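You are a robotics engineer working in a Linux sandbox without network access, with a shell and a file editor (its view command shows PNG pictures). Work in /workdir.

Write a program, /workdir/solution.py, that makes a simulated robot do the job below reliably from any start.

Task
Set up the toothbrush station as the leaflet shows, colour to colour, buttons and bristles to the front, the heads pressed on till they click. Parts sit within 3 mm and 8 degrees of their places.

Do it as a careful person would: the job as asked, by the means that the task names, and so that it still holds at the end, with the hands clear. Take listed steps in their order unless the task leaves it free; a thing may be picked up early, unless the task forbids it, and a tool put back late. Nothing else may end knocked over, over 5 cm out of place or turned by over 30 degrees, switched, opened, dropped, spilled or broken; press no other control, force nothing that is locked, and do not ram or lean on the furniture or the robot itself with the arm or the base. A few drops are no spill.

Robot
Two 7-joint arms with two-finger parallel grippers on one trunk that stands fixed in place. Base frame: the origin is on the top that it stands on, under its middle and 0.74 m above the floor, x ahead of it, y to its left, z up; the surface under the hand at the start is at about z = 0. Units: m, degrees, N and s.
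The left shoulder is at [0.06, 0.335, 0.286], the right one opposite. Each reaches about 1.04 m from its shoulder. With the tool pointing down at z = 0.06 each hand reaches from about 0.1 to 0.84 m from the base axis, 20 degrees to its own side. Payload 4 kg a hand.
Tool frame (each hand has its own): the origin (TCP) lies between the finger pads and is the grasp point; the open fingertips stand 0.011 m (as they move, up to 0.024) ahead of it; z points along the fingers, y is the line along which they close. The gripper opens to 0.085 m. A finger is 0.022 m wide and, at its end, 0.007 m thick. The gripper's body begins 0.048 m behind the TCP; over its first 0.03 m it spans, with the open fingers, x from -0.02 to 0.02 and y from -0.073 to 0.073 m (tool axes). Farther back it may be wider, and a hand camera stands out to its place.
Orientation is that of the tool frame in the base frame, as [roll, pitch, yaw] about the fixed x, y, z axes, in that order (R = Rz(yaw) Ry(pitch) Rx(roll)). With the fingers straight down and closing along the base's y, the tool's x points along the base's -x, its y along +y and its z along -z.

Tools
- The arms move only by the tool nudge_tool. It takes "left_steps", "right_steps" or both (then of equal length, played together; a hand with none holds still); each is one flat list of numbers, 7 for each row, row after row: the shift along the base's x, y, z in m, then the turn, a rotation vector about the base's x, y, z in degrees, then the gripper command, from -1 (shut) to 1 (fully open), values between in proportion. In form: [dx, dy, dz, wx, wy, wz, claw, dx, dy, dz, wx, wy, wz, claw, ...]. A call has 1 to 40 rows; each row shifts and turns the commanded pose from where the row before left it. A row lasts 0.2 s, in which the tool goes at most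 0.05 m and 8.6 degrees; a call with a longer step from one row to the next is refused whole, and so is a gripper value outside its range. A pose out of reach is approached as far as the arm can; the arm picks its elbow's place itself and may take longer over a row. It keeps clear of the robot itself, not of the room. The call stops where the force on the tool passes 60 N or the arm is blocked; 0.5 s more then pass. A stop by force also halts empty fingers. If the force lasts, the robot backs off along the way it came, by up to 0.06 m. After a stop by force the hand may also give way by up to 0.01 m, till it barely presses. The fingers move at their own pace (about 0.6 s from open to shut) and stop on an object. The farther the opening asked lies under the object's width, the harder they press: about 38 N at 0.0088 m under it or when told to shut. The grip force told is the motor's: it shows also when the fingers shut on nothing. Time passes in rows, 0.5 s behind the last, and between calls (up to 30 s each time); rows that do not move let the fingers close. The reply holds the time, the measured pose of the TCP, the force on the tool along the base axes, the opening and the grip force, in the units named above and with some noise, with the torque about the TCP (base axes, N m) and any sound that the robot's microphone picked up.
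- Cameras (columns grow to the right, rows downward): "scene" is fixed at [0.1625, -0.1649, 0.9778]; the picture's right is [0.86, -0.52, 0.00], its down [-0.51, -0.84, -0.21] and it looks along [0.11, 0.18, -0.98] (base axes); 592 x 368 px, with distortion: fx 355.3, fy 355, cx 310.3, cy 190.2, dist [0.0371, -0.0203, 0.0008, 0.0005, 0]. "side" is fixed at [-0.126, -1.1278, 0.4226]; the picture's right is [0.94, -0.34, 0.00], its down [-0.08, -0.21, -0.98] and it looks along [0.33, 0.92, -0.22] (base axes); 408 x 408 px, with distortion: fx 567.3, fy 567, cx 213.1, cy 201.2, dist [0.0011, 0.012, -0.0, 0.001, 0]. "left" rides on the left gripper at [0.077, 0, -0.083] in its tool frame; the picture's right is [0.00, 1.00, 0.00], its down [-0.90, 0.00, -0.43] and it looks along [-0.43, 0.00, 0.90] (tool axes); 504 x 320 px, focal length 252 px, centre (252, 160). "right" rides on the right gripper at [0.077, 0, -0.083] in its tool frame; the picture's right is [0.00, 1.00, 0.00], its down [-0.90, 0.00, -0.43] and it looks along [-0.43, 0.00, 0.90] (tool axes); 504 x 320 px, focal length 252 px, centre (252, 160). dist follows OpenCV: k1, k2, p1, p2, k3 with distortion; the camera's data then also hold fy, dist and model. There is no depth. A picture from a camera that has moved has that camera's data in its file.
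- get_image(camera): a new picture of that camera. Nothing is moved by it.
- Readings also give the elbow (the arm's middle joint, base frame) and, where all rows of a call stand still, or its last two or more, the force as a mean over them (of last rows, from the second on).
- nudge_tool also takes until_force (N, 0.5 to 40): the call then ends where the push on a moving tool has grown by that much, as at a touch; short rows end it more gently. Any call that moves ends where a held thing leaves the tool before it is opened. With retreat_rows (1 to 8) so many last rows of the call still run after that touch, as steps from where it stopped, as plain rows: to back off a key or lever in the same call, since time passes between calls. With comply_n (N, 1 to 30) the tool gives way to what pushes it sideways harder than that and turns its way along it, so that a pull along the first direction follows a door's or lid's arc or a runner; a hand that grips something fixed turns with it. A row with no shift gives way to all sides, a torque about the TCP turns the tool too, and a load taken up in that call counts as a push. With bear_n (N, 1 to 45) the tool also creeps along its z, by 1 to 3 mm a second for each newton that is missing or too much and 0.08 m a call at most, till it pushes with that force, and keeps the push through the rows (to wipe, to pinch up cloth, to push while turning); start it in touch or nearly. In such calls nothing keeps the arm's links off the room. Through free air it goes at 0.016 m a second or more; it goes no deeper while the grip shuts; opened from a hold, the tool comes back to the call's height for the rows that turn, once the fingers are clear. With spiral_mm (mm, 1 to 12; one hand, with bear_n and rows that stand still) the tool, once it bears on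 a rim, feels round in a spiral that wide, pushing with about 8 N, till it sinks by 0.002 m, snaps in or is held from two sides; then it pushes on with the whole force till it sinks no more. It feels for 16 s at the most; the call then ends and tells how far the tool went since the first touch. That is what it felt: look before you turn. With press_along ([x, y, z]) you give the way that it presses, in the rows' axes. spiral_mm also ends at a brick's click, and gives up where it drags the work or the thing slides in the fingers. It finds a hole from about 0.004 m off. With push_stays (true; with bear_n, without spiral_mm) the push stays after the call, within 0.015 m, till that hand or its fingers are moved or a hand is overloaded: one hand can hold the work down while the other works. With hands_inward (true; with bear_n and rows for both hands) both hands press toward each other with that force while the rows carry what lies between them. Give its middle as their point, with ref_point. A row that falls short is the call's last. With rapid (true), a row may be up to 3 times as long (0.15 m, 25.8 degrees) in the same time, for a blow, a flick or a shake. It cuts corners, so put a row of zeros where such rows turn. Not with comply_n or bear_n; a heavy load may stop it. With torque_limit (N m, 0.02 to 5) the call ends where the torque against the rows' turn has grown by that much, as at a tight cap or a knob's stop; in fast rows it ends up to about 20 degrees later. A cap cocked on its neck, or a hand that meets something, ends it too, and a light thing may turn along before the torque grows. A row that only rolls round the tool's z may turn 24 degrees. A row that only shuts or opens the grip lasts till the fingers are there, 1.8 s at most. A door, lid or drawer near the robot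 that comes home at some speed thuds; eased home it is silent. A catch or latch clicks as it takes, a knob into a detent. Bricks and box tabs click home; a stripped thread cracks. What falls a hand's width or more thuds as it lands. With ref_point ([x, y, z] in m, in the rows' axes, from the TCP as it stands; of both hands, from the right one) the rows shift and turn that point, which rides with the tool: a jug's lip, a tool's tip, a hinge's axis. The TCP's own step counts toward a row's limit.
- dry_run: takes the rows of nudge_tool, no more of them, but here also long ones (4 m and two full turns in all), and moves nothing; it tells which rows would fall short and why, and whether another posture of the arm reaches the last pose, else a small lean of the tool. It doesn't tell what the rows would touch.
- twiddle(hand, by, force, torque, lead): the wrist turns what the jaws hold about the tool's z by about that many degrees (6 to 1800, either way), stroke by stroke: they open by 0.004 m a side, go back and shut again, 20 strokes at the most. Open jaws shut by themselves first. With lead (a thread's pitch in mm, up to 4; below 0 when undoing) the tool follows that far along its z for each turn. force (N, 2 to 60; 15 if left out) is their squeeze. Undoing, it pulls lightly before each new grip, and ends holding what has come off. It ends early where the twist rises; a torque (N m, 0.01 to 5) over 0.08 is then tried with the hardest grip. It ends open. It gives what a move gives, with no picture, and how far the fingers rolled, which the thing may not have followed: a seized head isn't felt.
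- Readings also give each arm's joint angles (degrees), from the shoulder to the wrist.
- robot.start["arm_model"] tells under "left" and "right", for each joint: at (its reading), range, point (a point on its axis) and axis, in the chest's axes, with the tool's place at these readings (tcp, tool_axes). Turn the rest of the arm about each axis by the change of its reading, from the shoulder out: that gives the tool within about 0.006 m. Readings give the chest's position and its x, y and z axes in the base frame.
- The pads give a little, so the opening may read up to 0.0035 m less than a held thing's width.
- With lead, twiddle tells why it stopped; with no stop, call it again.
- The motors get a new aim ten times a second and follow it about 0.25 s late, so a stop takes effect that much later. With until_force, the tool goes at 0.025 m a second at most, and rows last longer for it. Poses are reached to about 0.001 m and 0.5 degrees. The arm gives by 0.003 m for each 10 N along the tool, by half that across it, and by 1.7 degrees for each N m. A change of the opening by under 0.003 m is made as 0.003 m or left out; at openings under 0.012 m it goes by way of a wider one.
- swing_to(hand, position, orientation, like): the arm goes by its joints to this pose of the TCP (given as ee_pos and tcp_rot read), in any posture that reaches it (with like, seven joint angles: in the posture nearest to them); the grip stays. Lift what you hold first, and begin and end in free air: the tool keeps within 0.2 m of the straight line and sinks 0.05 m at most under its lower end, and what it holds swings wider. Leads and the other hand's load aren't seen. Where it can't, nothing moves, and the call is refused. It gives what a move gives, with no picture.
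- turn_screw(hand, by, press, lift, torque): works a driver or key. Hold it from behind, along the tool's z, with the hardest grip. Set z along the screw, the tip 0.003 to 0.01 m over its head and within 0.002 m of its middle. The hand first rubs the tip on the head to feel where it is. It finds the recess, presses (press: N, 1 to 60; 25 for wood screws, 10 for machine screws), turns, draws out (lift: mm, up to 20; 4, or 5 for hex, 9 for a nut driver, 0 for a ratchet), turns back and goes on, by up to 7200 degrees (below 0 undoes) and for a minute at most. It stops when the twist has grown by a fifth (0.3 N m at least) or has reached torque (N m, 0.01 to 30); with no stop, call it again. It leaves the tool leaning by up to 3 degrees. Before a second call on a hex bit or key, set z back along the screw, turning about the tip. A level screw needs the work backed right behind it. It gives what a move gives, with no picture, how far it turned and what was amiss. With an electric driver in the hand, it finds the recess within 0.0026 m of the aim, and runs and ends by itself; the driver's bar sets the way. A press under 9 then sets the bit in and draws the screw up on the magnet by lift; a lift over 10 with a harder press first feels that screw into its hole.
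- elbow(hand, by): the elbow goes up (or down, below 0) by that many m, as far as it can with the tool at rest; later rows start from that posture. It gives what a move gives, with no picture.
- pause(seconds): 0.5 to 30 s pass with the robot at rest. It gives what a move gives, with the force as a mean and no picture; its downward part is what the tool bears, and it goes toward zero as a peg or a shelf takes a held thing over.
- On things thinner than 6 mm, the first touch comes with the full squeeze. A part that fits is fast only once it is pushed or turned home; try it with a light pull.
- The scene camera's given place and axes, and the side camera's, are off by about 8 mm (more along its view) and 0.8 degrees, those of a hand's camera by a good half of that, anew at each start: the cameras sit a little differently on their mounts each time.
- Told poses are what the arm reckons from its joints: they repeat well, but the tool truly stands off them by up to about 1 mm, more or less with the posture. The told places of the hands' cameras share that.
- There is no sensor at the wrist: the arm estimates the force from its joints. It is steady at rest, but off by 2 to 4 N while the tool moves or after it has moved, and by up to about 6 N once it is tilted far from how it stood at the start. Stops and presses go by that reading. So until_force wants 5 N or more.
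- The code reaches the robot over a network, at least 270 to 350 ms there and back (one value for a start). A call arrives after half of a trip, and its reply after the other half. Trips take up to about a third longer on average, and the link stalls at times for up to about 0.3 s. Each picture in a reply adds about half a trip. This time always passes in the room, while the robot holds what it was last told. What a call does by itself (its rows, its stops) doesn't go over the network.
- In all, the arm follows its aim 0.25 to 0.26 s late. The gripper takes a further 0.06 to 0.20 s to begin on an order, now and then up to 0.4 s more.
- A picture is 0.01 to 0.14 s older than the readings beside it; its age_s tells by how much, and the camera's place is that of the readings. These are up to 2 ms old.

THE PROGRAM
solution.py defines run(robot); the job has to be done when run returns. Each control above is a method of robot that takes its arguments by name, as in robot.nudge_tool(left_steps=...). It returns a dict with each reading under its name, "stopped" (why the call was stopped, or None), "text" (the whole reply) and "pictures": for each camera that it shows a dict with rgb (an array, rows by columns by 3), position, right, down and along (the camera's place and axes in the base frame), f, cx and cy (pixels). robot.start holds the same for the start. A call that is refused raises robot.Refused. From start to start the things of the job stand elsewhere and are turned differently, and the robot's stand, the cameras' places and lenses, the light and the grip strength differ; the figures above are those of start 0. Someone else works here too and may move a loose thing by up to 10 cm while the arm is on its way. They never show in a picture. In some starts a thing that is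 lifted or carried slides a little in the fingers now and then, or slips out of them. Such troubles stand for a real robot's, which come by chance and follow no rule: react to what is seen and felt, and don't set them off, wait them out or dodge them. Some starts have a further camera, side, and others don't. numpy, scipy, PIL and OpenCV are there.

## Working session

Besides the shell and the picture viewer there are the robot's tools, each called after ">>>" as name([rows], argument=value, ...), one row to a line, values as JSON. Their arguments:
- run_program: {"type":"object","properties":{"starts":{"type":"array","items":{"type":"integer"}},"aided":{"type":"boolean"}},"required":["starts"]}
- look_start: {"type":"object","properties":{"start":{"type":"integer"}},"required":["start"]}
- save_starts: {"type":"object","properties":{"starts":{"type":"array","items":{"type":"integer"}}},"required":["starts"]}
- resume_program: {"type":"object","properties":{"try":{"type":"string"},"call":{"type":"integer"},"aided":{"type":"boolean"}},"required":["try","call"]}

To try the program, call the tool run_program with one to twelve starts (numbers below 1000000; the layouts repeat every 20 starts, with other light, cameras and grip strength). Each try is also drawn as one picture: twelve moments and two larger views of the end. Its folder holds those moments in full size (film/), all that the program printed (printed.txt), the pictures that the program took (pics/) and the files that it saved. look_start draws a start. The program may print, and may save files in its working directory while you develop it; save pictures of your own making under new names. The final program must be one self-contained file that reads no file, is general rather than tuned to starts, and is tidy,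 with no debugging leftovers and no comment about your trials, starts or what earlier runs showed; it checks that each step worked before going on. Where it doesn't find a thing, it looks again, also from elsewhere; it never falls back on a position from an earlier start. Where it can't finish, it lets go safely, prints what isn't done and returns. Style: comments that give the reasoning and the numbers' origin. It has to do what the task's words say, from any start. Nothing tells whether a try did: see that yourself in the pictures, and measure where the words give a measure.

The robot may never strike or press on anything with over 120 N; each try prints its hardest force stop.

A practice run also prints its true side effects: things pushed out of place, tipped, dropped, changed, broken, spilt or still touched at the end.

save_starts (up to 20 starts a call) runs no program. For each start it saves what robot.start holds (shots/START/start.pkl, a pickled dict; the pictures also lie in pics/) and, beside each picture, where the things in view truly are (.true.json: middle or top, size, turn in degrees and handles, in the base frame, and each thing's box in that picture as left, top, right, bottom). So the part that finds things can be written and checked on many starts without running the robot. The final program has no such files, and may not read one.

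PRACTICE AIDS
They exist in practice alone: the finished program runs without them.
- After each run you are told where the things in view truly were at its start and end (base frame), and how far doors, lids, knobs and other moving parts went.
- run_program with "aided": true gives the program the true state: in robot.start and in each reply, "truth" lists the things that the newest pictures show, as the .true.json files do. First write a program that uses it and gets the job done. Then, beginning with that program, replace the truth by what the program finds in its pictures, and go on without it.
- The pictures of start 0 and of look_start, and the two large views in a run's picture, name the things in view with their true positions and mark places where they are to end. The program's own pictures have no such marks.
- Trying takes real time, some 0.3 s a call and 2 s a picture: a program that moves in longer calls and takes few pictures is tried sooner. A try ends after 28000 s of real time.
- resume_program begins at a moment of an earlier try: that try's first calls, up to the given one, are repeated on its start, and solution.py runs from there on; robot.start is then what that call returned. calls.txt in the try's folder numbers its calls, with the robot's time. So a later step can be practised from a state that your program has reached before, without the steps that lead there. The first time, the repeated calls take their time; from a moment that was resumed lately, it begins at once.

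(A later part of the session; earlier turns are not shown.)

```bash
cd /workdir; cat src/c_view.py
```

```text
# ---------------------------------------------------------------------------------------------
# Pictures
# ---------------------------------------------------------------------------------------------
def chroma(rgb, white):
    """log(R/G) and log(G/B) against white, which shade hardly changes.  The cameras bleach
    highlights, which the inner logarithm undoes; the 12 calms the noise in the dark."""
    level = np.log(-np.log(1 - np.minimum(rgb * white[1] / white + 12, 270) / 280))
    return level[..., :2] - level[..., 1:]


def colour_evidence(rgb, white, colour):
    """How surely each pixel has this colour, from 0 to 1.  The chromas are: board (-0.3, 0.3),
    wood (0.1, 0.2) to (0.45, 0.6), blue (-0.6, -0.85), pink (0.9, -0.3), orange (1.05, 1.0),
    yellow (0.3, 1.6), bristles and sand (-0.35, -0.2).  Each ramp is centred about halfway to the
    neighbouring colour."""
    if colour == 'hole':  # darker than its neighbourhood
        level = rgb.max(axis=2) + 5
        return 1 - cv2.GaussianBlur(level, (0, 0), 1) / cv2.GaussianBlur(cv2.dilate(level, np.ones((13, 13))), (0, 0), 2)
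    red, warm = np.moveaxis(chroma(rgb, white), -1, 0)
    if colour == 'blue':
        return ramp(-warm, 0.15, 0.55) * ramp(-red, -0.3, -0.1)
    if colour == 'pink':
        return ramp(red - warm, 0.2, 0.8) * ramp(red, 0.15, 0.4) * ramp(-warm, -0.3, -0.1)
    if colour == 'orange':
        return ramp(red, 0.48, 0.8) * ramp(warm, 0.2, 0.45) * ramp(red - 0.45 * warm, 0, 0.25)
    if colour == 'yellow':
        return ramp(warm - red, 0.25, 0.55) * ramp(warm, 0.65, 1.0)
    # A head's colours are common ones, so they count only where they stand out from their surroundings.
    # A median over twice a head's width keeps the borders between large areas and wipes out all that is slim.
    around = cv2.medianBlur(rgb.astype(np.uint8), 45).astype(np.float32)
    tint = np.linalg.norm(chroma(rgb, white) - chroma(around, white), axis=-1)
    brighter = (rgb[..., 1] + 12) / (around[..., 1] + 12)
    odd = ramp(np.hypot(tint, 0.4 * np.log(brighter)), 0.08, 0.25)
    if colour == 'cyan':
        cyan = ramp(-red, 0.05, 0.2) * ramp(-warm, -0.12, 0.02) * ramp(warm, -0.6, -0.4)
        lit = ramp(rgb[..., 1] / white[1], 0.12, 0.25)
        return cyan * odd * lit * ramp(-rgb[..., 0], -225, -205)  # overexposed white looks cool, too
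    # The stem is 'pale': in shade it takes on the wood's tint, but it is neither green nor gaudy.
    pale = ramp(np.hypot(red + 0.31, warm - 0.29), 0.12, 0.26) * ramp(-np.hypot(red - 0.05, warm - 0.1), -0.6, -0.45)
    pale *= ramp(rgb[..., 1], 12, 28) * ramp(brighter, 0.36, 0.6)  # its dark shadow has no colour either
    return cv2.morphologyEx((pale * odd).astype(np.float32), cv2.MORPH_OPEN, np.ones((3, 3)))


class View:
    """A picture of a hand camera.  What is hidden, or black in shade, counts as unknown (NaN)."""

    def __init__(self, hand, picture):
        self.hand, self.tool, self.opening = hand, hand.pose, hand.opening
        self.rgb = cv2.GaussianBlur(np.asarray(picture['rgb'], np.float32), (0, 0), 0.6)
        axes = np.array([picture['right'], picture['down'], picture['along']]).T
        self.told = frame(picture['position'], Rotation.from_matrix(axes).as_matrix())
        self.focal = picture['f']
        self.centre = np.array([picture['cx'], picture['cy']]) - 0.5

    def camera(self, mount=None):
        mount = self.hand.mount if mount is None else mount
        return self.told @ frame(mount[:3], turn(np.degrees(mount[3:])))

    @property
    def eye(self):
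        return self.camera()[:3, 3]

    def pixels(self, local):
        return local[..., :2] / np.maximum(local[..., 2:], 1e-3) * self.focal + self.centre

    def project(self, points, mount=None):
        camera = self.camera(mount)
        return self.pixels((points - camera[:3, 3]) @ camera[:3, :3])

    def rays(self, pixels):
        return np.c_[(pixels - self.centre) / self.focal, np.ones(len(pixels))] @ self.camera()[:3, :3].T

    def hidden(self, solids, margin=2):
        """The pixels behind the fingers and behind these convex sets of points."""
        fingers = [carry(self.tool, np.vstack([box_corners(x, y, [z]) for x, y, z in block]))
                   for block in finger_blocks(self.opening)]
        mask = np.zeros(self.rgb.shape[:2], np.uint8)
        for points in fingers + list(solids):
            corners = np.clip(self.project(points), -3000, 3000).round().astype(np.int32)
            cv2.fillConvexPoly(mask, cv2.convexHull(corners), 1)
        return cv2.dilate(mask, np.ones((2 * margin + 1,) * 2, np.uint8)) > 0

    def evidence(self, colour, solids=()):
        found = colour_evidence(self.rgb, self.hand.white, colour).astype(np.float32)
        black = cv2.erode(self.rgb.max(axis=2), np.ones((3, 3))) < 14
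        found[self.hidden(solids) | (black & (colour not in ('hole', 'pale')))] = np.nan
        return found


def sample(image, pixels):
    """Bilinear values at an (n x m x 2) array of pixels; NaN outside of the picture."""
    pixels = np.clip(pixels, -9, 9999).astype(np.float32)
    return np.vstack([cv2.remap(image, part, None, cv2.INTER_LINEAR, borderValue=(np.nan,) * 4)
                      for part in np.array_split(pixels, len(pixels) // 30000 + 1)])


# ---------------------------------------------------------------------------------------------
# The station.  Its frame: origin on the table under its middle, -x to the front.
# ---------------------------------------------------------------------------------------------
BOARD_TOP, SOCKET_FLOOR, STATION_TOP = 0.009, 0.017, 0.033
SOCKETS = {'blue': 0.068, 'orange': 0.016, 'pink': -0.036}  # y of each colour's socket
TIMER_HOLE = -0.083
FRAME_HALF = np.array([0.0166, 0.0186])  # outer edge of the 4 mm wide coloured frames
FRAME_TINTS = np.array([[-0.41, -0.91], [0.78, 0.62], [0.93, -0.35]])  # their directions in log(R/G), log(G/B)


def frame_edges(count):
    """Points on the outer edges of the three coloured frames, and their outward normals."""
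    along = np.linspace(-0.75, 0.75, count)
    places = [(side, t) for side in (-1, 1) for t in along] + [(t, side) for side in (-1, 1) for t in along]
    normals = np.c_[np.trunc(places), np.zeros(4 * count)]
    points = [np.c_[places * FRAME_HALF + [0, y], np.full(4 * count, STATION_TOP)] for y in SOCKETS.values()]
    return np.array(points), np.array([normals] * 3)


def station_pose(x, y, yaw):
    return frame(np.stack(np.broadcast_arrays(x, y, 0.0), axis=-1), turn_z(yaw))


def match_station(view, guess, reach, step, yaws, solids=()):
    """Search a grid round the guess (x, y, yaw) for the three frames.  Each is judged against the
    white beside it, so that the camera's colour cast need not be known yet."""
    points, normals = frame_edges(2)
    rgb = view.rgb + 12
    white = ramp(rgb.min(axis=2) / rgb.max(axis=2), 0.58, 0.7) * ramp(rgb[..., 1] / view.hand.white[1], 0.25, 0.45)
    image = np.dstack([np.log(rgb[..., :2] / rgb[..., 1:]), white]).astype(np.float32)
    image[view.hidden(solids)] = np.nan
    x, y = combinations(*[spaced(-reach, reach, step)] * 2)
    best = (0.0, guess)
    for yaw in guess[2] + np.array(yaws, float):
        poses, match = station_pose(guess[0] + x, guess[1] + y, yaw), 0
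        for tint, p, n in zip(FRAME_TINTS, points, normals):
            inside, outside = (sample(image, view.project(carry(poses, p + way * n))) for way in (-0.002, 0.004))
            change = (inside - outside)[..., :2]
            along, off = change @ tint, abs(change @ [tint[1], -tint[0]])
            match += np.nan_to_num(ramp(along - off, 0.07, 0.35) * outside[..., 2]).mean(axis=1) / len(FRAME_TINTS)
        i = match.argmax()
        if match[i] > best[0]:
            best = (match[i], np.array([guess[0] + x[i], guess[1] + y[i], yaw]))
    return best


def measure_edges(view, station, solids=()):
    """Find the frames' outer edges within 3 pixels of where this station pose puts them.
    Returns the model points that were found, their pixels and the edge normals in the picture."""
    points, normals = (a.reshape(-1, 3) for a in frame_edges(9))
    pose = station_pose(*station)
    at, outside, beside = (view.project(carry(pose, points + 0.001 * shift))
                           for shift in (0, normals, np.cross(normals, UP)))
    across = (beside - at)[:, ::-1] * [1, -1]
    across *= (np.sign(np.sum(across * (outside - at), axis=1)) / np.linalg.norm(across, axis=1))[:, None]
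    level = view.rgb / view.hand.white
    whiteness = (level.min(axis=2) - 0.7 * level.max(axis=2)).astype(np.float32)  # any colour is low
    whiteness[view.hidden(solids)] = np.nan
    offsets = np.arange(-3.75, 3.8, 0.25)
    profile = sample(whiteness, at[:, None] + offsets[:, None] * across[:, None])
    rise, offsets = np.nan_to_num(profile[:, 6:] - profile[:, :-6]), offsets[3:-3]
    peak = rise.max(axis=1, keepdims=True)
    weight = np.clip(rise - 0.6 * peak, 0, None) * (abs(offsets - offsets[rise.argmax(axis=1), None]) < 1.6)
    shift = weight @ offsets / (weight.sum(axis=1) + 1e-9)
    found = (peak[:, 0] > 0.07) & np.isfinite(profile).all(axis=1)
    return points[found], (at + shift[:, None] * across)[found], across[found]


def fit_station(views, guesses, calibrate, solids=()):
    """The station's (x, y, yaw) from the frames' edges, and with calibrate also the mount of
    the camera.  Blur moves every edge outward alike, which is one more unknown."""
    hand = views[0].hand
    unknowns = np.r_[np.mean(guesses, axis=0), 0.0, hand.mount if calibrate else []]
    for _ in range(3):
        edges = [measure_edges(view, guess, solids) for view, guess in zip(views, guesses)]

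        def residuals(u):
            mount = u[4:] if calibrate else hand.mount
            errors = [np.sum((view.project(carry(station_pose(*u[:3]), points), mount) - at) * across, axis=1) + u[3]
                      for view, (points, at, across) in zip(views, edges)]
            # Mounts are told to about 4 mm and 0.45 degrees; that counts as 0.3 pixels.
            return np.concatenate(errors + [u[3:4], 0.3 * mount / ([0.004] * 3 + [0.008] * 3)])

        scale = np.array([1e-3, 1e-3, 0.3, 1] + [1e-3] * 6)[:len(unknowns)]
        unknowns = least_squares(residuals, unknowns, loss='soft_l1', f_scale=0.4, x_scale=scale).x
        guesses = [unknowns[:3]] * len(views)
        if calibrate:
            hand.mount = unknowns[4:]
    return unknowns[:3], int(np.sum(abs(residuals(unknowns)[:-7]) < 0.7))


def station_white(view, station):
    points, normals = (a.reshape(-1, 3) for a in frame_edges(5))
    around = carry(station_pose(*station), points + 0.006 * normals)
    return np.nanmedian(sample(view.rgb, view.project(around)[None])[0], axis=0)
```

```bash
cd /workdir; cat src/d_parts.py
```

```text
# ---------------------------------------------------------------------------------------------
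# The parts.  Their frames: origin in the middle, z up as they finally stand, -x to the front.
# ---------------------------------------------------------------------------------------------
class Piece:
    """A column with rounded-rectangle sections (z, x of the middle, flat x, flat y, radius)."""

    def __init__(self, colour, sections, samples=6, ends=(-1, 1)):
        self.colour, self.ends, self.sections = colour, ends, np.array(sections, float)
        low, high = self.sections[[0, -1], 0]
        self.sides = self.at(low + (high - low) * (np.arange(samples) + 0.5) / samples)
        around = np.linspace(0, 2 * np.pi, 36, endpoint=False)[:, None]
        self.hull = self.rim(self.sections, around[::3]).reshape(-1, 3)
        dense = self.at(np.linspace(low, high, int((high - low) / 0.002) + 2))
        filled = np.vstack([dense] + [self.sections[[0, -1]] * [1, 1, k, k, k] for k in (0.2, 0.5, 0.75)])
        self.skin = self.rim(filled, around).reshape(-1, 3)

    def at(self, heights):
        return np.stack([np.interp(heights, self.sections[:, 0], column) for column in self.sections.T], axis=-1)

    @staticmethod
    def rim(sections, angles):
        """The points of these sections where the surface faces these azimuths."""
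        z, x, flat_x, flat_y, radius = sections.T
        cos, sin = np.cos(angles), np.sin(angles)
        return np.stack(np.broadcast_arrays(x + flat_x * np.tanh(4 * cos) + radius * cos,
                                            flat_y * np.tanh(4 * sin) + radius * sin, z), axis=-1)

    def outline(self, eyes):
        """The outline seen from each eye (part frame): its points and their outward directions."""
        x, y, z = (eyes - [self.sides[0, 1], 0, 0]).T[..., None]
        facing = np.arctan2(y, x)
        half = np.arccos(np.minimum(1, self.sides[:, 4].mean() / np.hypot(x, y)))
        arc, count = np.linspace(-0.85, 0.85, 7), len(self.sides)
        angles = [np.repeat(facing + half, count, axis=1), np.repeat(facing - half, count, axis=1)]
        sections, lengthwise = [self.sides, self.sides], [np.zeros(2 * count)]
        for end in self.ends:  # of an end that faces the eye the far rim is the outline, else the near
            section = self.sections[-1 if end > 0 else 0]
            angles.append(np.where(end * (z - section[0]) > 0, facing + np.pi + (np.pi - half) * arc,
                                   facing + half * arc))
            sections.append(np.tile(section, (len(arc), 1)))
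            lengthwise.append(np.full(len(arc), 0.7 * end))
        angles, lengthwise = np.hstack(angles), np.concatenate(lengthwise)
        radial = np.sqrt(1 - lengthwise ** 2)
        outward = np.stack(np.broadcast_arrays(radial * np.cos(angles), radial * np.sin(angles), lengthwise), axis=-1)
        return self.rim(np.vstack(sections), angles), outward


def rod(colour, low, high, radius, samples=2):
    return Piece(colour, [(low, 0, 0, 0, radius), (high, 0, 0, 0, radius)], samples)


def stretch(low, high):
    return np.outer(np.arange(low + 0.0005, high, 0.001), UP)


class Hold:
    """Where the pads may take a part: a line of points 1 mm apart, and the part's width there.  The
    centres lie along the z of the axes, the azimuths are those of the jaws about it (0: closing along
    y).  Only a final hold fixes the part in the fingers well enough to put it in its place."""

    def __init__(self, line, width, centres, azimuths=range(0, 360, 15), cost=0.0, final=True, axes=np.eye(3)):
        self.line, self.width, self.centres, self.azimuths = line, width, centres, azimuths
        self.cost, self.final, self.axes = cost, final, axes


def endwise(radius, length, cost):
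    """A hold by both end faces, within this radius of the axis."""
    circle = turn_z(np.arange(0, 360, 8)) @ [radius, 0, 0]
    return Hold(circle, length, (0,), (0, 180), cost, final=False, axes=turn([90, 0, 0]))


class Part:
    """A kind of part tells:
    marks      which way round it is: (colour, points, weight, the side they show from or None)
    clue       what gives it away if its own colour is a common one: (colour, points)
    entry      how far it sinks from the first rim that it can meet to its seat
    slack      how far over its seat it may be let go; proud: how far over it it rests till it is pressed
    most_lean  how far the tool may lean while it puts the part there
    bites      how far the fingertips may reach past a hold's centre; shifts: the same across the pads
    grip       how much of its axis the pads should cover; keep_off: the stretch that they must not
    """
    marks, shifts, slack, proud = (), (0,), 0.0, 0.0
    clue = keep_off = stand = rests_on = None
    round = reversible = socketed = False

    def __init__(self, name, pieces):
        self.name, self.pieces = name, pieces
        self.skin = np.vstack([piece.skin for piece in pieces])
        self.hull = np.vstack([piece.hull for piece in pieces])
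        self.pose, self.seat = None, None  # None while it is lost; its place in the station's frame
        self.last_seen, self.views = np.array([0.25, 0.0, 0.0]), []
        self.on_shaft = False  # whether it may be on its shaft
        self.pressed, self.done, self.tries, self.bad_picks = False, False, 0, []

    def solids(self):
        return [carry(self.pose, piece.hull) for piece in self.pieces]

    def underside(self, poses):
        """How far the lowest point lies under the middle."""
        return -np.min(poses[..., 2, :3] @ self.hull.T, axis=-1)


class Handle(Part):
    socketed = True
    entry, most_lean, bites, grip = 0.016, 20, (0.012, 0.007), 0.015
    keep_off = stretch(0, 0.02)  # the button must not be pressed
    holds = [Hold(stretch(-0.06, 0.046), 0.027, (0.042, 0.039, -0.015, -0.03, -0.045), (0, 180)),
             Hold(stretch(-0.06, 0.046), 0.023, (0.042, 0.039, -0.015, -0.03, -0.045), (90, 270), cost=0.6),
             Hold(stretch(-0.06, 0.046), 0.027, (0.039, -0.015, -0.04), cost=2.0, final=False)]
    stand = box_corners((-0.018, 0.018), (-0.02, 0.02), [0.023])

    def __init__(self, colour):
        body = [(z, 0, 0.0032, 0.0052, r) for z, r in ((-0.075, 0.007), (-0.06, 0.0083), (0.04, 0.008), (0.0505, 0.0065))]
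        super().__init__(colour + ' handle', [Piece(colour, body, 12), rod(None, 0.05, 0.075, 0.0025)])
        self.seat = np.array([0, SOCKETS[colour], SOCKET_FLOOR + 0.075])
        # The white button is 11 mm wide; points just in and just out of its sides tell the handle's turn.
        self.marks = [(colour, box_corners([-0.0115], sides, (0.004, 0.009, 0.014)), weight, (-1, 0, 0))
                      for sides, weight in (((-0.0047, 0, 0.0047), -0.5), ((-0.0064, 0.0064), 0.3))]


class Ring(Part):
    round = reversible = True
    entry, most_lean, bites, grip = 0.024, 55, (0.007, 0.004), 0.007
    shifts, slack = (0, -0.004, 0.004), 0.008
    holds = [Hold(stretch(-0.0045, 0.0045), 0.0185, (0,)),
             endwise(0.007, 0.009, cost=1.0)]  # when it stands on edge
    # The outline is nearly round from most sides; the hole's place in it tells the tilt.
    marks = [('hole', np.outer([0.003 * face], UP), 0.8, face * UP) for face in (-1, 1)]

    def __init__(self, colour, handle):
        super().__init__(colour + ' ring', [rod(colour, -0.0045, 0.0045, 0.0095)])
        self.rests_on, self.seat = handle, handle.seat + (0.051 + 0.0045) * UP


class Head(Part):
    entry, proud, most_lean, bites, grip = 0.015, 0.009, 10, (0.008, 0.004), 0.012
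    holds = [Hold(stretch(0.014, 0.034) - [0.003, 0, 0], 0.011, (0.022,), (0, 180)),  # flat sides, which square it up
             Hold(stretch(-0.034, -0.008), 0.0135, (-0.026, -0.02, -0.014), cost=0.3, final=False),
             endwise(0.0005, 0.07, cost=2.5)]
    clue = 'cyan', box_corners((-0.011, -0.008, -0.005), (-0.003, 0, 0.003), (0.017, 0.023, 0.029))  # the bristles
    marks = [(*clue, 0.2, None)]
    stand = box_corners((-0.005, 0.005), (-0.005, 0.005), [0.023])

    def __init__(self, handle, ring):
        stem = [(z, 0, 0, 0, r) for z, r in ((-0.035, 0.0072), (-0.014, 0.0072), (0, 0.006), (0.012, 0.004))]
        brush = [(z, -0.005, 0.006, 0.0035, 0.002) for z in (0.014, 0.034)]
        super().__init__('head for the ' + handle.name,
                         [Piece('pale', stem, 8, ends=(-1,)), Piece('pale', brush, 4, ends=(1,))])
        self.rests_on, self.seat = ring, ring.seat + (0.0045 + 0.035) * UP


class Timer(Part):
    round = socketed = True
    entry, most_lean, bites, grip = 0.016, 65, (0.02, 0.012, 0.007), 0.007
    holds = [Hold(stretch(0.030, 0.038), 0.0235, (0.034,)),
             Hold(stretch(-0.038, -0.019), 0.0235, (-0.028,), cost=0.5, final=False),
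             Hold(stretch(-0.019, 0.030), 0.0225, (0.02, 0.005), cost=1.5)]
    marks = [('cyan', np.outer((-0.016, -0.013, -0.010), UP), 0.1, None)]  # the sand

    def __init__(self):
        super().__init__('sand timer', [rod('yellow', -0.038, -0.019, 0.012, 3), rod('yellow', 0.030, 0.038, 0.012),
                                        rod(None, -0.019, 0.030, 0.011)])
        self.seat = np.array([0, TIMER_HOLE, SOCKET_FLOOR + 0.038])


# ---------------------------------------------------------------------------------------------
# The room as a height map
# ---------------------------------------------------------------------------------------------
TALL = 1.0  # what can't be passed over
TABLE_BACK = -0.1  # x of the table's edge behind the robot


class Relief:
    CELL, CORNER, SIZE = 0.002, np.array([-0.2, -0.8], np.float32), (550, 800)

    def __init__(self, heights=None):
        self.heights = np.zeros(self.SIZE, np.float32) if heights is None else heights
        self.x, self.y = (self.CORNER[i] + self.CELL * np.arange(self.SIZE[i]) for i in (0, 1))

    def cells(self, points):
        index = ((points[..., :2] - self.CORNER) / self.CELL + 0.5).astype(np.int32)
        return np.clip(index[..., 0], 0, self.SIZE[0] - 1), np.clip(index[..., 1], 0, self.SIZE[1] - 1)

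    def height(self, points):
        return self.heights[self.cells(points)]

    def gap(self, poses, points):
        """For each pose, the least height of these points over what stands under them."""
        if poses.ndim > 2 and poses[..., 0, 0].size > 500:  # in batches, to spare memory
            flat = poses.reshape(-1, 4, 4)
            return np.concatenate([self.gap(flat[i:i + 500], points)
                                   for i in range(0, len(flat), 500)]).reshape(poses.shape[:-2])
        world = carry(poses.astype(np.float32), points.astype(np.float32))
        return np.min(world[..., 2] - self.height(world), axis=-1)

    def within(self, corners):
        outline = cv2.convexHull(np.stack(self.cells(corners)[::-1], axis=-1))
        return cv2.fillConvexPoly(np.zeros(self.SIZE, np.uint8), outline, 1) > 0

    def add_block(self, corners):
        np.maximum(self.heights, self.within(corners) * np.float32(corners[:, 2].max()), out=self.heights)

    def add_points(self, points):
        np.maximum.at(self.heights, self.cells(points), points[:, 2])

    def widened(self, margin):
        size = 2 * round(margin / self.CELL) + 1
        return Relief(cv2.dilate(self.heights, cv2.getStructuringElement(cv2.MORPH_ELLIPSE, (size, size))))


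def pillar(x, y, radius, top):
    return rod(None, 0, top, radius * 1.03).hull + [x, y, 0]


class Scene:
    """What is known of the room.  The station stands loose on the board and may be shifted."""
    BOARD = box_corners((-0.13, 0.15), (-0.33, 0.33), [BOARD_TOP])
    STATION = box_corners((-0.045, 0.045), (-0.108, 0.108), [STATION_TOP])
    ROBOT = [pillar(0.06, 0.335, 0.048, TALL), pillar(0.06, -0.335, 0.048, TALL),  # the arms' feet
             pillar(0, 0, 0.052, 0.06), box_corners((-0.09, 0.073), (-0.032, 0.032), [0.105]),  # the mast's foot
             box_corners((-0.2, 0.025), (-0.025, 0.025), [TALL])]

    def __init__(self):
        self.handles = [Handle(colour) for colour in ('pink', 'orange', 'blue')]
        self.rings = [Ring(handle.pieces[0].colour, handle) for handle in self.handles]
        self.heads = [Head(handle, ring) for handle, ring in zip(self.handles, self.rings)]
        self.timer = Timer()
        self.parts = self.handles + self.rings + self.heads + [self.timer]
        self.station = None  # x, y, yaw
        self.board = None  # its frame is the station's at the start
        self.stands = []  # the handles' holders and the heads' pegs
        self.leaflet, self.wall = None, None  # x of the leaflet's foot, y of the wall on the left

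    @property
    def frame(self):
        return station_pose(*self.station)

    def set_station(self, station):
        if self.station is None:
            # The leaflet's foot stands at least 15 mm behind the board, the wall 0.26 m beside it.
            self.board, self.leaflet, self.wall = station_pose(*station), station[0] + 0.165, station[1] + 0.59
        else:
            shift = station_pose(*station) @ np.linalg.inv(self.frame)
            for part in self.parts:
                if part.pose is not None and self.ground().height(part.pose[:3, 3]) > BOARD_TOP + 0.001:
                    part.pose = shift @ part.pose
        self.station = np.array(station)

    def goal(self, part):
        return self.frame @ frame(part.seat)

    def ground(self):
        """What things can lie on."""
        relief = Relief()
        relief.add_block(carry(self.board, self.BOARD))
        relief.add_block(carry(self.frame, self.STATION))
        return relief

    def relief(self, without=()):
        relief = self.ground()
        for block in self.ROBOT + self.stands:
            relief.add_block(block)
        x, y = relief.x, relief.y
        foot = np.full(len(y), self.leaflet)
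        for part in self.parts:  # where a part has rolled beyond that, the leaflet stands farther back
            if part.pose is not None and part.pose[2, 3] < 0.02:
                beyond = carry(part.pose, part.hull)[:, 0].max() + 0.004
                foot = np.maximum(foot, beyond * (abs(y - part.pose[1, 3]) < 0.1))
        leaflet = np.clip((x[:, None] - foot) * 1.9, 0, 0.275)  # 0.265 m high, leaning back by 30 degrees
        relief.heights += leaflet * (abs(y - self.board[1, 3]) < 0.34)
        relief.heights[x > self.leaflet + 0.2] = relief.heights[:, y > self.wall] = TALL
        for part in self.parts:
            if part.pose is not None and part not in without:
                relief.add_points(carry(part.pose, part.skin))
        return relief

    def solids(self, without=()):
        return [solid for part in self.parts if part.pose is not None and part not in without for solid in part.solids()]

    def lookalikes(self, colour):
        """The station's own marks of a colour: the socket's frame and the label in front."""
        if colour not in SOCKETS:
            return []
        x, y = FRAME_HALF
        strips = [box_corners(*ranges, [STATION_TOP]) for side in (-1, 1) for ranges in
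                  (((side * x, side * (x - 0.004)), (-y, y)), ((-x, x), (side * y, side * (y - 0.004))))]
        label = box_corners([-0.045], (-0.012, 0.012), (0.012, 0.028))
        return [carry(self.frame, corners + [0, SOCKETS[colour], 0]) for corners in strips + [label]]


# ---------------------------------------------------------------------------------------------
# Finding a part's pose in pictures
# ---------------------------------------------------------------------------------------------
# Spreads of a pose search: shift (m) and turn along x, y, z, and the turn about the part's axis.
FREE = np.array([0.004, 0.004, 0.004, 8, 8, 8, 25])
LEVEL = np.array([0.001, 0.001, 0.001, 0, 0, 2, 10])
RESTING = np.array([0.0015, 0.0015, 0, 0, 0, 2, 10])
SHIFTED = np.array([0.0015, 0.0015, 0, 0, 0, 0, 0])
NEUTRAL = 0.3  # what a hidden bit of outline is worth
CONVINCING = 0.5


class Finder:
    """Rates poses of a part: its colour should lie just inside of its outline, not just outside."""

    def __init__(self, scene, part, views):
        self.part, self.views, self.ground, self.goal = part, views, scene.ground(), scene.goal(part)
        self.random = np.random.default_rng(0)
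        colours = {piece.colour for piece in part.pieces if piece.colour} | {mark[0] for mark in part.marks}
        others = scene.solids(without=[part])
        self.evidence = [{colour: view.evidence(colour, others + scene.lookalikes(colour)) for colour in colours}
                         for view in views]
        self.cover, self.others = scene.relief(without=scene.parts), scene.relief(without=[part])
        self.floor = Relief(cv2.erode(self.ground.heights, np.ones((5, 5))))  # no part lies deeper than this
        for y in [*SOCKETS.values(), TIMER_HOLE]:
            self.floor.heights[self.floor.within(carry(scene.frame, pillar(0, y, 0.02, 0)))] = SOCKET_FLOOR

    def rate(self, poses, band=0.0012):
        """Per pose: the score, the mean contrast along the visible outline (1 at best), and how
        much outline is visible (in whole views).  band is how far from the outline to look."""
        score, contrast, visible = np.zeros((3, len(poses)))
        for view, evidence in zip(self.views, self.evidence):
            local = np.linalg.inv(view.camera()) @ poses
            eyes = -np.einsum('nij,ni->nj', local[:, :3, :3], local[:, :3, 3])
            width = np.maximum(band, 1.5 * local[:, 2, 3] / view.focal)[:, None, None]
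            values = []
            for piece in (piece for piece in self.part.pieces if piece.colour):
                points, outward = piece.outline(eyes)
                inside, outside = (sample(evidence[piece.colour], view.pixels(carry(local, points + way * width * outward)))
                                   for way in (-1, 1))
                world = carry(poses, points)
                cover = self.cover.height(world)
                sunk = (world[..., 2] < cover - 0.002) & (cover < 0.04) & self.part.socketed & (poses[:, 2:3, 2] > 0.9)
                values.append(np.where(sunk, np.nan, inside - outside))
            values = np.hstack(values)
            contrast += np.nansum(values, axis=1) / values.shape[1]
            visible += np.isfinite(values).mean(axis=1)
            for colour, points, weight, normal in self.part.marks:
                agrees = np.nan_to_num(sample(evidence[colour], view.pixels(carry(local, points))) - 0.4).mean(axis=1)
                shows = 1 if normal is None else ramp(eyes @ normal / np.linalg.norm(eyes, axis=1), 0.15, 0.4)
                score += weight * agrees * shows
        buried = np.clip(-self.floor.gap(poses, self.part.hull) - 0.002, 0, None)
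        score += contrast - NEUTRAL * visible - 100 * buried
        return score, contrast / (visible + 1e-9), visible

    def refine(self, pose, spread, band=0.0012, rounds=10, count=140):
        """Cross-entropy search: draw poses, and draw the next ones like the best of them."""
        def varied(changes):
            axes = turn(changes[:, 3:6]) @ pose[:3, :3] @ turn_z(changes[:, 6] * (not self.part.round))
            return frame(pose[:3, 3] + changes[:, :3], axes)

        mean, covariance = np.zeros(7), np.eye(7)
        for _ in range(rounds):
            draws = self.random.multivariate_normal(mean, covariance, count)
            best = draws[np.argsort(-self.rate(varied(draws * spread), band)[0])[:count // 7]]
            covariance = 0.25 * covariance + 0.75 * (best - mean).T @ (best - mean) / len(best)
            mean = best.mean(axis=0)
        return varied(mean[None] * spread)[0]

    def best_of(self, poses, handicap=0.0):
        return poses[int(np.argmax(self.rate(np.array(poses))[0] - handicap))]

    def polish(self, pose):
        """Fit closely, trying the ways round that look alike, and prefer the pose in which the
        part would rest: upright or lying, and on the ground.  A tilt
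        counts only if something props it; a ring's shows poorly, so it has to fit much better."""
        part = self.part
        pose = self.refine(pose, FREE * 0.5, 0.002, 6)
        turns = [0] if part.round else [0, 90, 180, 270]
        flips = [0] if part.reversible or pose[2, 2] > 0.9 else [0, 180]
        middle = -0.012 * isinstance(part, Handle) * UP  # of what is coloured
        ways = [pose @ frame(middle) @ frame(-turn([flip, 0, 0]) @ middle, turn([flip, 0, 0]) @ turn_z(spin))
                for flip in flips for spin in turns]
        pose = self.refine(self.best_of([self.refine(way, FREE * 0.4, 0.002, 4) for way in ways]), FREE * 0.2)
        if part.reversible and pose[2, 2] < 0:
            pose = pose @ frame([0, 0, 0], turn([180, 0, 0]))
        tilt = angle_between(pose[:3, 2], UP)
        ideal = 90 * round(tilt / 90)
        around = part.skin[::3] + 0.004 * unit(part.skin[::3])
        propped = np.ptp(self.others.height(carry(pose, around))) > 0.004
        level = frame(pose[:3, 3], turn(unit(upright_turn(pose[:3, 2]) + 1e-9) * (ideal - tilt)) @ pose[:3, :3])
        spread = np.ones(7)
        if ideal == 90 and not part.round:  # on one of its faces, and tipped until both ends bear
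            spin, spread[6] = np.degrees(np.arctan2(level[2, 1], level[2, 0])), 0
            tips = frame(level[:3, 3], turn(np.outer(spaced(-10, 10, 1), np.cross(UP, level[:3, 2]))) @ level[:3, :3])
            faces = [tips @ frame([0, 0, 0], turn_z(spin + face)) for face in turns]
            level = self.best_of([self.refine(self.grounded(face[part.underside(face).argmin()]), RESTING * spread, 0.002, 4)
                                  for face in faces])
        handicap = [np.inf if not propped and (ideal > 0 or tilt > 10) else 0.2 if part.reversible else 0.1, 0.07, 0]
        return self.best_of([pose, self.refine(level, LEVEL * spread), self.refine(self.grounded(level), RESTING * spread)],
                            np.array(handicap) * len(self.views))

    def grounded(self, pose):
        return raised(pose, -self.floor.gap(pose, self.part.hull))

    def guesses(self, spots, count):
        """Random resting poses that put one of these spots (colour, points) on a blob of its colour."""
        part, random, poses = self.part, self.random, []
        for view, evidence in zip(self.views, self.evidence):
            for colour, points in spots:
                blobs = (np.nan_to_num(evidence[colour]) > 0.5).astype(np.uint8)
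                labels = cv2.connectedComponents(blobs)[1]
                v, u = np.nonzero(blobs if colour == 'cyan' else cv2.erode(blobs, np.ones((2, 2), np.uint8)))
                rays = view.rays(np.c_[u, v])
                depth = cv2.distanceTransform(blobs, cv2.DIST_L2, 3)[v, u] ** 2  # the middles count most
                weight = depth / np.bincount(labels[v, u], depth)[labels[v, u]] ** 0.75
                weight *= self.cover.height(view.eye + rays * (0.03 - view.eye[2]) / rays[:, 2:]) < 0.3
                if weight.sum() == 0:
                    continue
                n = count // len(self.views) // len(spots)
                rays = rays[random.choice(len(rays), n, p=weight / weight.sum())]
                tilt = np.choose(random.choice(3, n, p=(0.25, 0.55, 0.2)), [0, 90, random.uniform(0, 110, n)])
                axes = (turn_z(random.uniform(0, 360, n)) @ turn(np.outer(tilt, [0, 1, 0]))
                        @ turn_z(random.uniform(0, 360, n)))
                arm = np.einsum('nij,nj->ni', axes, points[random.integers(len(points), size=n)])
                over_ground = part.underside(axes) + arm[:, 2]
                ground = BOARD_TOP
                for _ in range(2):
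                    place = view.eye + rays * ((ground + over_ground - view.eye[2]) / rays[:, 2])[:, None] - arm
                    ground = self.ground.height(place)
                poses.append(frame(place, axes)[(self.cover.height(place) < 0.06) & (rays[:, 2] < -0.3)])
        return np.concatenate(poses) if poses else np.zeros((0, 4, 4))

    def convincing(self, pose):
        """Whether the part shows well at this pose and could be at rest there, on the ground or on
        its shaft.  That rules out its picture on the leaflet."""
        part, place = self.part, pose[:3, 3]
        _, contrast, visible = self.rate(pose[None], 0.002)
        borne = self.ground.gap(pose, part.hull) < 0.004 or np.linalg.norm(place - self.goal[:3, 3]) < 0.015
        clear = contrast[0] > 0.7 and visible[0] > 1.3  # then a trace of the clue will do, unless the part lies on it
        revealed = part.clue is None or (clear and pose[2, 0] > 0.5) or (0.05 if clear else 0.2) < max(
            np.nan_to_num(sample(evidence[part.clue[0]], view.project(carry(pose[None], part.clue[1])))).mean()
            for view, evidence in zip(self.views, self.evidence))
        return (contrast[0] > CONVINCING and visible[0] > 0.7 and borne and revealed and
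                place[0] > TABLE_BACK and self.cover.height(place) < 0.05)

    def gone(self, pose, enough=0.8):
        """Whether the pictures show enough of this place to tell that the part isn't there."""
        _, contrast, visible = self.rate(pose[None], 0.003)
        return contrast[0] < 0.3 and visible[0] > enough

    def find(self, starts):
        """The part's pose near one of these, or elsewhere if that fits clearly better; else None."""
        poses = [self.polish(self.refine(start, FREE * 0.7, 0.003, 5)) for start in starts]
        poses = [pose for pose in poses if self.convincing(pose)]
        other = self.search()
        if other is None or not poses:
            return self.best_of(poses) if poses else other
        return self.best_of(poses + [other], np.r_[np.zeros(len(poses)), 0.1 * len(self.views)])

    def search(self):
        """The part's pose wherever these pictures show it, else None."""
        pose = self.search_from([self.part.clue]) if self.part.clue else None
        spots = [(piece.colour, piece.sides[:, [1, 2, 0]] * [1, 0, 1]) for piece in self.part.pieces if piece.colour]
        return self.search_from(spots) if pose is None else pose

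    def search_from(self, spots):
        poses = self.guesses(spots, 8000)
        if len(poses) == 0:
            return None
        score, _, visible = self.rate(poses, 0.004)
        poses = poses[np.argsort(-(score + 0.2 * visible * (score > -0.2 * visible)))[:400]]
        starts = []
        while len(poses) and len(starts) < 8:
            starts.append(self.refine(poses[0], FREE, 0.003, 7, 100))
            alike = abs(poses[:, :3, 2] @ poses[0, :3, 2]) > 0.85
            poses = poses[~(alike & (np.linalg.norm(poses[:, :3, 3] - poses[0, :3, 3], axis=1) < 0.02))]
        starts = np.array(starts)[np.argsort(-self.rate(np.array(starts), 0.002)[0])[:3]]
        poses = [pose for pose in map(self.polish, starts) if self.convincing(pose)]
        return self.best_of(poses) if poses else None
```

```bash
cd /workdir; cat src/e_plan.py
```

```text
# ---------------------------------------------------------------------------------------------
# Planning: routes, viewpoints and grasps
# ---------------------------------------------------------------------------------------------
class Room:
    """The scene as one hand meets it.  The other arm is parked beyond 0.26 m on its own side."""

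    def __init__(self, scene, hand, without=()):
        self.hand, self.relief = hand, scene.relief(without)
        heights = self.relief.heights.copy()
        heights[:, self.relief.y * hand.side < -0.26] = TALL
        self.close, roomy = Relief(heights).widened(0.002), Relief(heights.copy())
        roomy.add_block(pillar(*hand.shoulder[:2], FOOT_ZONE, TALL))
        self.upper, self.near = roomy.widened(0.002), roomy.widened(0.006)
        self.wide = Relief(np.maximum(Relief(heights * (heights < TALL)).widened(0.012).heights, self.upper.heights))
        lost = any(part.pose is None for part in scene.parts if part not in without)
        self.crossing = Relief(np.maximum(self.wide.heights, 0.085 * lost))  # a lost timer may stand anywhere

    def gap(self, poses, opening):
        """How far the gripper could sink from these poses.  The fingers may pass things at 2 mm, and
        their last 20 mm may enter the zone round the foot; the rest is less exactly known and keeps 6 mm."""
        points = finger_points(opening)
        tips = points[:, 2] > fingertip(opening) - 0.02
        return np.min([self.close.gap(poses, points[tips]), self.upper.gap(poses, points[~tips]),
                       self.near.gap(poses, BODY_POINTS) - 0.005], axis=0)

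    def crowding(self, poses, opening):
        """A cost for poses that pass things more closely than they have to."""
        return (0.3 * (self.near.gap(poses, finger_points(opening)) < -0.002) +
                0.3 * (self.wide.gap(poses, BODY_POINTS) < 0.008))

    def route(self, hand, target):
        """Straight up, across by way of one point, and straight down; None if there is no such way.
        A load is carried low, so that it would not fall far."""
        points = np.vstack([finger_points(hand.jaws)[::3], BODY_POINTS] + ([] if hand.load is None else [hand.load]))
        start = hand.over(hand.pose, 0.008)
        a, b = hand.coordinates(start), hand.coordinates(target)
        x, y, share = combinations(spaced(-0.15, 0.15, 0.05), spaced(-0.15, 0.15, 0.075), (0, 0.5, 1))
        detours = a + np.outer(share, b - a)
        detours[:, :2] = (a + b)[:2] / 2 + np.c_[x, y * max(1, abs(b - a)[1] / 0.3)]
        for vias in ([(a + b)[None] / 2] if hand.load is None else []) + [np.vstack([(a + b) / 2, detours])]:
            ways = np.concatenate([np.linspace(a, vias, 14, axis=1), np.linspace(vias, b, 14, axis=1)], axis=1)
            ways[..., 2] = 0
            poses = tool_pose(ways)
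            lowest = (0.03 if hand.load is None else 0.01) - self.crossing.gap(poses, points).min(axis=1)
            length = np.linalg.norm(np.diff(ways[..., :2], axis=1), axis=2).sum(axis=1)
            for extra in (0, 0.06, 0.14):  # near its shoulder the arm reaches better when higher
                height = np.maximum(lowest, min(a[2], b[2])) + extra
                heights = np.linspace(np.maximum(a[2], height), np.maximum(b[2], height), 28, axis=1)
                strain = hand.strain(raised(poses, heights))[:, 1:].max(axis=1)
                cost = np.where((strain < 1.15) & (height < 0.45), length + 4 * height + 0.05 * strain, np.inf)
                best = cost.argmin()
                if np.isfinite(cost[best]):
                    corners = [0, 27] if best == 0 else [0, 13, 27]
                    path = [*raised(poses[best, corners], heights[best, corners]), target]
                    return path if np.allclose(start[:2, 3], hand.pose[:2, 3]) else [start] + path
        return None

    def viewpoints(self, point, distance, spots, taken, front=None, floor=0.0):
        """Tool poses to look at a point from, the best first.  Good ones are close, see the spots at a
        slant, unhidden and against plain ground, and differ from the directions already taken."""
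        far, lean, bearing, yaw = combinations((1, 1.2, 1.45), (0, 15, 30, 45), range(0, 360, 45), range(0, 360, 20))
        far, lean, bearing, yaw = (a[(lean > 0) | (bearing == 0)] for a in (far, lean, np.radians(bearing), yaw))
        poses = looking_at(point, far * distance, lean * np.cos(bearing), lean * np.sin(bearing), yaw)
        strain = self.hand.strain(poses)
        usable = (strain < 0.7) & (poses[:, 2, 3] > floor) & (poses[:, 0, 3] > 0.1)  # in front of the arm's foot
        points = np.vstack([finger_points(FULL_OPENING)[::3], finger_points(0.03)[::3], BODY_POINTS])
        usable[usable] = self.wide.gap(poses[usable], points) > 0.025
        if not usable.any():
            return []
        poses = poses[usable]
        eyes = carry(poses, CAMERA_PLACE[None])
        rays = unit(eyes - spots)[:, :, None]
        before, behind = (spots[:, None] + rays * span[:, None] for span in (spaced(0.012, 0.2, 0.004), spaced(-0.3, -0.02, 0.01)))
        hidden = (self.relief.height(before) > before[..., 2]).any(axis=2).mean(axis=1)
        busy = ((self.relief.height(behind) > behind[..., 2]) & (behind[..., 2] > 0.02)).any(axis=2).mean(axis=1)
        way = unit(eyes[:, 0] - point)
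        slant = 45 if np.ptp(spots[:, 2]) > 0.04 else 30
        swing = abs(self.hand.coordinates(poses)[:, 5] - self.hand.coordinates(self.hand.pose)[5])
        cost = ((far - 1 + lean / 120 + 0.4 * strain)[usable] + 2 * hidden + 0.4 * busy + swing / 700 +
                ((angle_between(way, UP) - slant) / 30) ** 2)
        for other in taken:
            cost += 1.5 * ramp(-angle_between(way, other), -55, 0) / len(taken) ** 0.5
        if front is not None:
            cost += 0.8 * ramp(-way @ front, -0.5, 0)
        return poses[np.argsort(cost)[:12]]


class Move:
    """Take a part at pick, with the jaws opened so far, and put it down at rest.  grip is the tool's
    pose in the part's frame; stop is how far over rest the fingers make it stay."""

    def __init__(self, hand, part, hold, opening, pick, grip, cost):
        self.hand, self.part, self.hold, self.opening = hand, part, hold, opening
        self.pick, self.grip, self.cost = pick, grip, cost
        self.rest, self.stop, self.final = None, 0.0, False

    @property
    def load(self):
        return carry(np.linalg.inv(self.grip), self.part.skin[::7])

    @property
    def release(self):
        """The opening with which the fingers can rise past the whole part, a head's bristles included."""
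        return round(2 * abs(self.load[:, 1]).max() + 0.009, 3)

    @property
    def hover(self):
        """How far over its rest the part is brought before it is lowered."""
        return self.part.entry + 0.02 if self.final else self.stop + 0.012


class Planner:
    STEEPEST = 60  # lean of the tool beyond which its wrist comes too near the table

    def __init__(self, scene, hands, part):
        self.scene, self.part = scene, part
        self.rooms = {hand: Room(scene, hand, without=[part]) for hand in hands}

    def picks(self, hand, hold, final):
        """All ways for this hand to take the part by this hold."""
        part, room, tip = self.part, self.rooms[hand], fingertip(hold.width)
        tilts = [t for t in range(-180, 180, 5) if not final or part.reversible or abs(t) <= part.most_lean]
        azimuth, tilt, centre, bite, shift = combinations(hold.azimuths, tilts, hold.centres, part.bites, part.shifts)
        axes = hold.axes @ turn_z(azimuth) @ turn(np.outer(tilt, [0, 1, 0])) @ DOWN
        poses = part.pose @ frame(np.outer(centre, hold.axes[:, 2]), axes) @ frame(np.c_[shift, 0 * shift, bite - tip])
        cost = hold.cost + 20 * abs(shift) - bite
        usable = (lean_of(poses) <= self.STEEPEST) & (abs(poses[:, 2, 1]) < 0.55) & (room.hand.strain(poses) < 1)
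        poses, cost = poses[usable], cost[usable]
        if len(poses) == 0:
            return []
        crowded, shut, moves = Room(self.scene, hand), room.gap(poses, hold.width), []
        for play, extra in ((0.018, 0.0), (0.010, 0.5)):
            # The tool goes down as far as it can; what counts is how much the pads then cover.
            opening = min(round(hold.width + play, 4), FULL_OPENING)
            lift = np.clip(0.0012 - np.minimum(shut, crowded.close.gap(poses, finger_points(opening)) + 0.0005), 0, None)
            picks = raised(poses, lift)
            grips = np.linalg.inv(part.pose) @ picks
            x, y, z = np.moveaxis(carry(np.linalg.inv(grips), hold.line), -1, 0)
            between = (abs(x) < PAD_HALF_WIDTH - 0.002) & (abs(y) < 0.002) & (z > tip - PAD_LENGTH + 0.002)
            covered = 0.001 * np.sum(between & (z < tip - 0.0005), axis=1)
            # The tips have to reach well past the axis, or they would squeeze a round part out.
            usable = (covered >= 0.55 * part.grip) & np.any(between & (z < tip - 0.0035), axis=1)
            if part.keep_off is not None:
                x, _, z = np.moveaxis(carry(np.linalg.inv(grips), part.keep_off), -1, 0)
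                usable &= ~np.any((abs(x) < PAD_HALF_WIDTH) & (z < tip), axis=1)
            usable[usable] = crowded.gap(picks[usable], opening) > 0
            picks, grips = picks[usable], grips[usable]
            lever = np.linalg.norm((picks[:, :3, 3] + 0.015 * picks[:, :3, 2] - part.pose[:3, 3])[:, :2], axis=1)
            total = ((cost + 2 * np.clip(1 - covered / part.grip, 0, 1))[usable] + extra + 5 * lever +
                     self.effort(room, picks, opening))
            # Grasps like one that failed (to about 25 degrees and 30 mm) cost more, and like two are out.
            failed = sum(np.exp(-np.sum((picks - pick)[:, :3] ** 2 * [2.5, 2.5, 2.5, 1000], axis=(1, 2)))
                         for pick in part.bad_picks)
            total += np.where(failed < 1.05, failed, np.inf)
            moves += [Move(hand, part, hold, opening, *each) for each in zip(picks, grips, total) if np.isfinite(each[2])]
        return moves

    def effort(self, room, poses, opening):
        """The cost of working at these poses, which are reached and left vertically."""
        strain = np.maximum(room.hand.strain(poses), room.hand.strain(raised(poses, 0.05)))
        return np.where(strain < 1, (lean_of(poses) / 45) ** 2 + 0.5 * strain + room.crowding(poses, opening), np.inf)

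    def put_costs(self, move, rests, final):
        """For each of these poses of the held part: the cost of putting it there, and how far over it
        the fingers stop."""
        room, poses = self.rooms[move.hand], rests @ move.grip
        cost, stop = np.full(len(poses), np.inf), np.zeros(len(poses))
        usable = (lean_of(poses) <= (self.part.most_lean + 0.5 if final else self.STEEPEST)) & (room.hand.strain(poses) < 1)
        if usable.any():
            poses = poses[usable]
            gap = np.minimum(room.gap(poses, move.release), room.close.gap(poses, finger_points(move.hold.width)))
            stop[usable] = np.clip(-gap, 0, None)
            swing = abs(move.hand.coordinates(poses)[:, 5] - move.hand.coordinates(move.pick)[5])
            cost[usable] = self.effort(room, raised(poses, stop[usable]), move.release) + swing / 600
        return np.where(stop <= self.part.slack + 0.0005, cost + 50 * stop, np.inf), stop

    def seats(self):
        part = self.part
        spin, flip = combinations(range(0, 360, 15) if part.round else [0], (0, 180) if part.reversible else [0])
        return self.scene.goal(part) @ frame([0, 0, 0], turn_z(spin) @ turn(np.outer(flip, [1, 0, 0])))

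    def free_rests(self, axes):
        """Poses on free spots of the board with these axes, turned about the vertical, and a cost for
        being far away, or near other things or the edge."""
        scene, part = self.scene, self.part
        free = abs(scene.relief(without=[part]).heights - BOARD_TOP) < 0.001
        room = Relief(cv2.distanceTransform(free.astype(np.uint8), cv2.DIST_L2, 5) * Relief.CELL)
        x, y, yaw = combinations(spaced(-0.1, 0.1, 0.025), spaced(-0.3, 0.3, 0.025), range(0, 360, 30))
        rests = scene.board @ frame(np.c_[x, y, 0 * x + BOARD_TOP + part.underside(axes)], turn_z(yaw) @ axes)
        space = room.height(carry(rests, part.hull[::2])).min(axis=1)
        cost = 1.5 * ramp(-space, -0.05, -0.012) + 2.5 * np.linalg.norm(rests[:, :2, 3] - part.pose[:2, 3], axis=1)
        if axes[2, 2] < 0.5 and not part.reversible:  # to stand it up, a hand has to lean in from its top's side
            lean = 45 * unit(np.cross(UP, rests[:, :3, 2]))[:, :2]
            yaw = np.degrees(np.arctan2(-lean[:, 0], lean[:, 1]))
            poses = tool_pose([np.c_[rests[:, :3, 3], lean, yaw + half] for half in (0, 180)])
            cost += 2 * np.min([hand.strain(poses) for hand in self.rooms], axis=(0, 1)).clip(0, 1)
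        best = np.argsort(np.where(space > 0.012, cost, np.inf))[:min(1000, np.sum(space > 0.012))]
        return rests[best], cost[best]

    def direct(self, active):
        """The cheapest move that takes the part to its seat, or None."""
        moves = [move for hand in self.rooms for hold in self.part.holds if hold.final
                 for move in self.picks(hand, hold, True)]
        seats, best, least = self.seats(), None, np.inf
        for move in moves:
            move.cost += 0.15 * (move.hand is not active)
        for move in sorted(moves, key=lambda move: move.cost)[:400]:
            if move.cost >= least:
                break
            cost, stop = self.put_costs(move, seats, True)
            i = cost.argmin()
            if move.cost + cost[i] < least:
                best, least = move, move.cost + cost[i]
                move.cost, move.rest, move.stop, move.final = least, seats[i], stop[i], True
        return best

    def aside(self, moves, lying):
        """Moves that stand the part up, or lay it down, on a free spot; the cheapest first."""
        part, options = self.part, []
        if lying:
            axis, lack = upright_turn(part.pose[:3, 2]), 90 - angle_between(part.pose[:3, 2], UP)
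            ways = [turn(unit(axis + 1e-9) * lack * (abs(lack) > 10)) @ part.pose[:3, :3]]
        else:
            ways = [np.eye(3)] + [turn([180, 0, 0])] * part.reversible
        for axes in ways:
            rests, crowding = self.free_rests(axes)
            leans = [lean_of(axes @ move.grip[:3, :3]) for move in moves]
            order = np.argsort([move.cost + (lean / 45) ** 2 for move, lean in zip(moves, leans)])
            unlike = {}  # of grips with the same attitude only the cheapest
            for i in order:
                if leans[i] <= self.STEEPEST:
                    unlike.setdefault((moves[i].hand, *moves[i].grip[:3, :3].round(2).ravel()), moves[i])
            for move in list(unlike.values())[:16]:
                cost, stop = self.put_costs(move, rests, False)
                options += [(move.cost + c, move, rest, s) for c, rest, s in zip(cost + crowding, rests, stop) if c < np.inf]
        return sorted(options, key=lambda option: option[0])

    def way_out(self, move):
        """Where the hand can put down what it holds, as it now hangs: (pose, stop) or (None, None)."""
        rests, crowding = self.free_rests(self.part.pose[:3, :3])
        cost, stop = self.put_costs(move, rests, False)
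        best = np.argmin(cost + crowding) if np.isfinite(cost).any() else None
        return (None, None) if best is None else (rests[best], stop[best])

    def plan(self, active, depth=3):
        """The next move toward the seat: there at once, else upright onto a free spot, else laid out
        where it can be taken better.  The latter two only if there is a way on from there: a direct one
        or, at full depth, one by way of standing up."""
        move, part = self.direct(active), self.part
        if move or depth == 0:
            return move
        moves = [move for hand in self.rooms for hold in part.holds for move in self.picks(hand, hold, False)]
        start = part.pose
        for lying, onward_depth in ((False, 0), (True, 0), (True, 1))[:depth]:
            tried, options = [start], []
            for cost, move, rest, stop in self.aside(moves, lying) if moves else []:
                if len(tried) > 10 or len(options) > 2 * (depth == 3):
                    break
                apart = min(np.sum((rest - other) ** 2 * [1, 1, 1, 300]) for other in tried)  # 1: 60 mm or 40 degrees
                if apart > 0.5 * len(tried):  # ever farther afield
                    tried.append(rest)
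                    part.pose = rest
                    onward = self.plan(move.hand, onward_depth)
                    part.pose = start
                    options += [(cost + onward.cost, move, rest, stop)] if onward else []
            if options:  # a costly way on is one that a small error in putting down would bar
                cost, move, rest, stop = min(options, key=lambda option: option[0])
                move.cost, move.rest, move.stop = cost, rest, stop
                return move
        return None

    def next_move(self, active):
        """A planned move for which the loaded hand also has a route; None if there is none."""
        for _ in range(5):
            move = self.plan(active)
            if move is None:
                break
            loaded = copy(move.hand)
            loaded.pose, loaded.jaws, loaded.load = move.pick, move.hold.width, move.load
            if self.rooms[move.hand].route(loaded, loaded.over(move.rest @ move.grip, move.hover)):
                return move
            self.part.bad_picks += [move.pick] * 2
        return None
```

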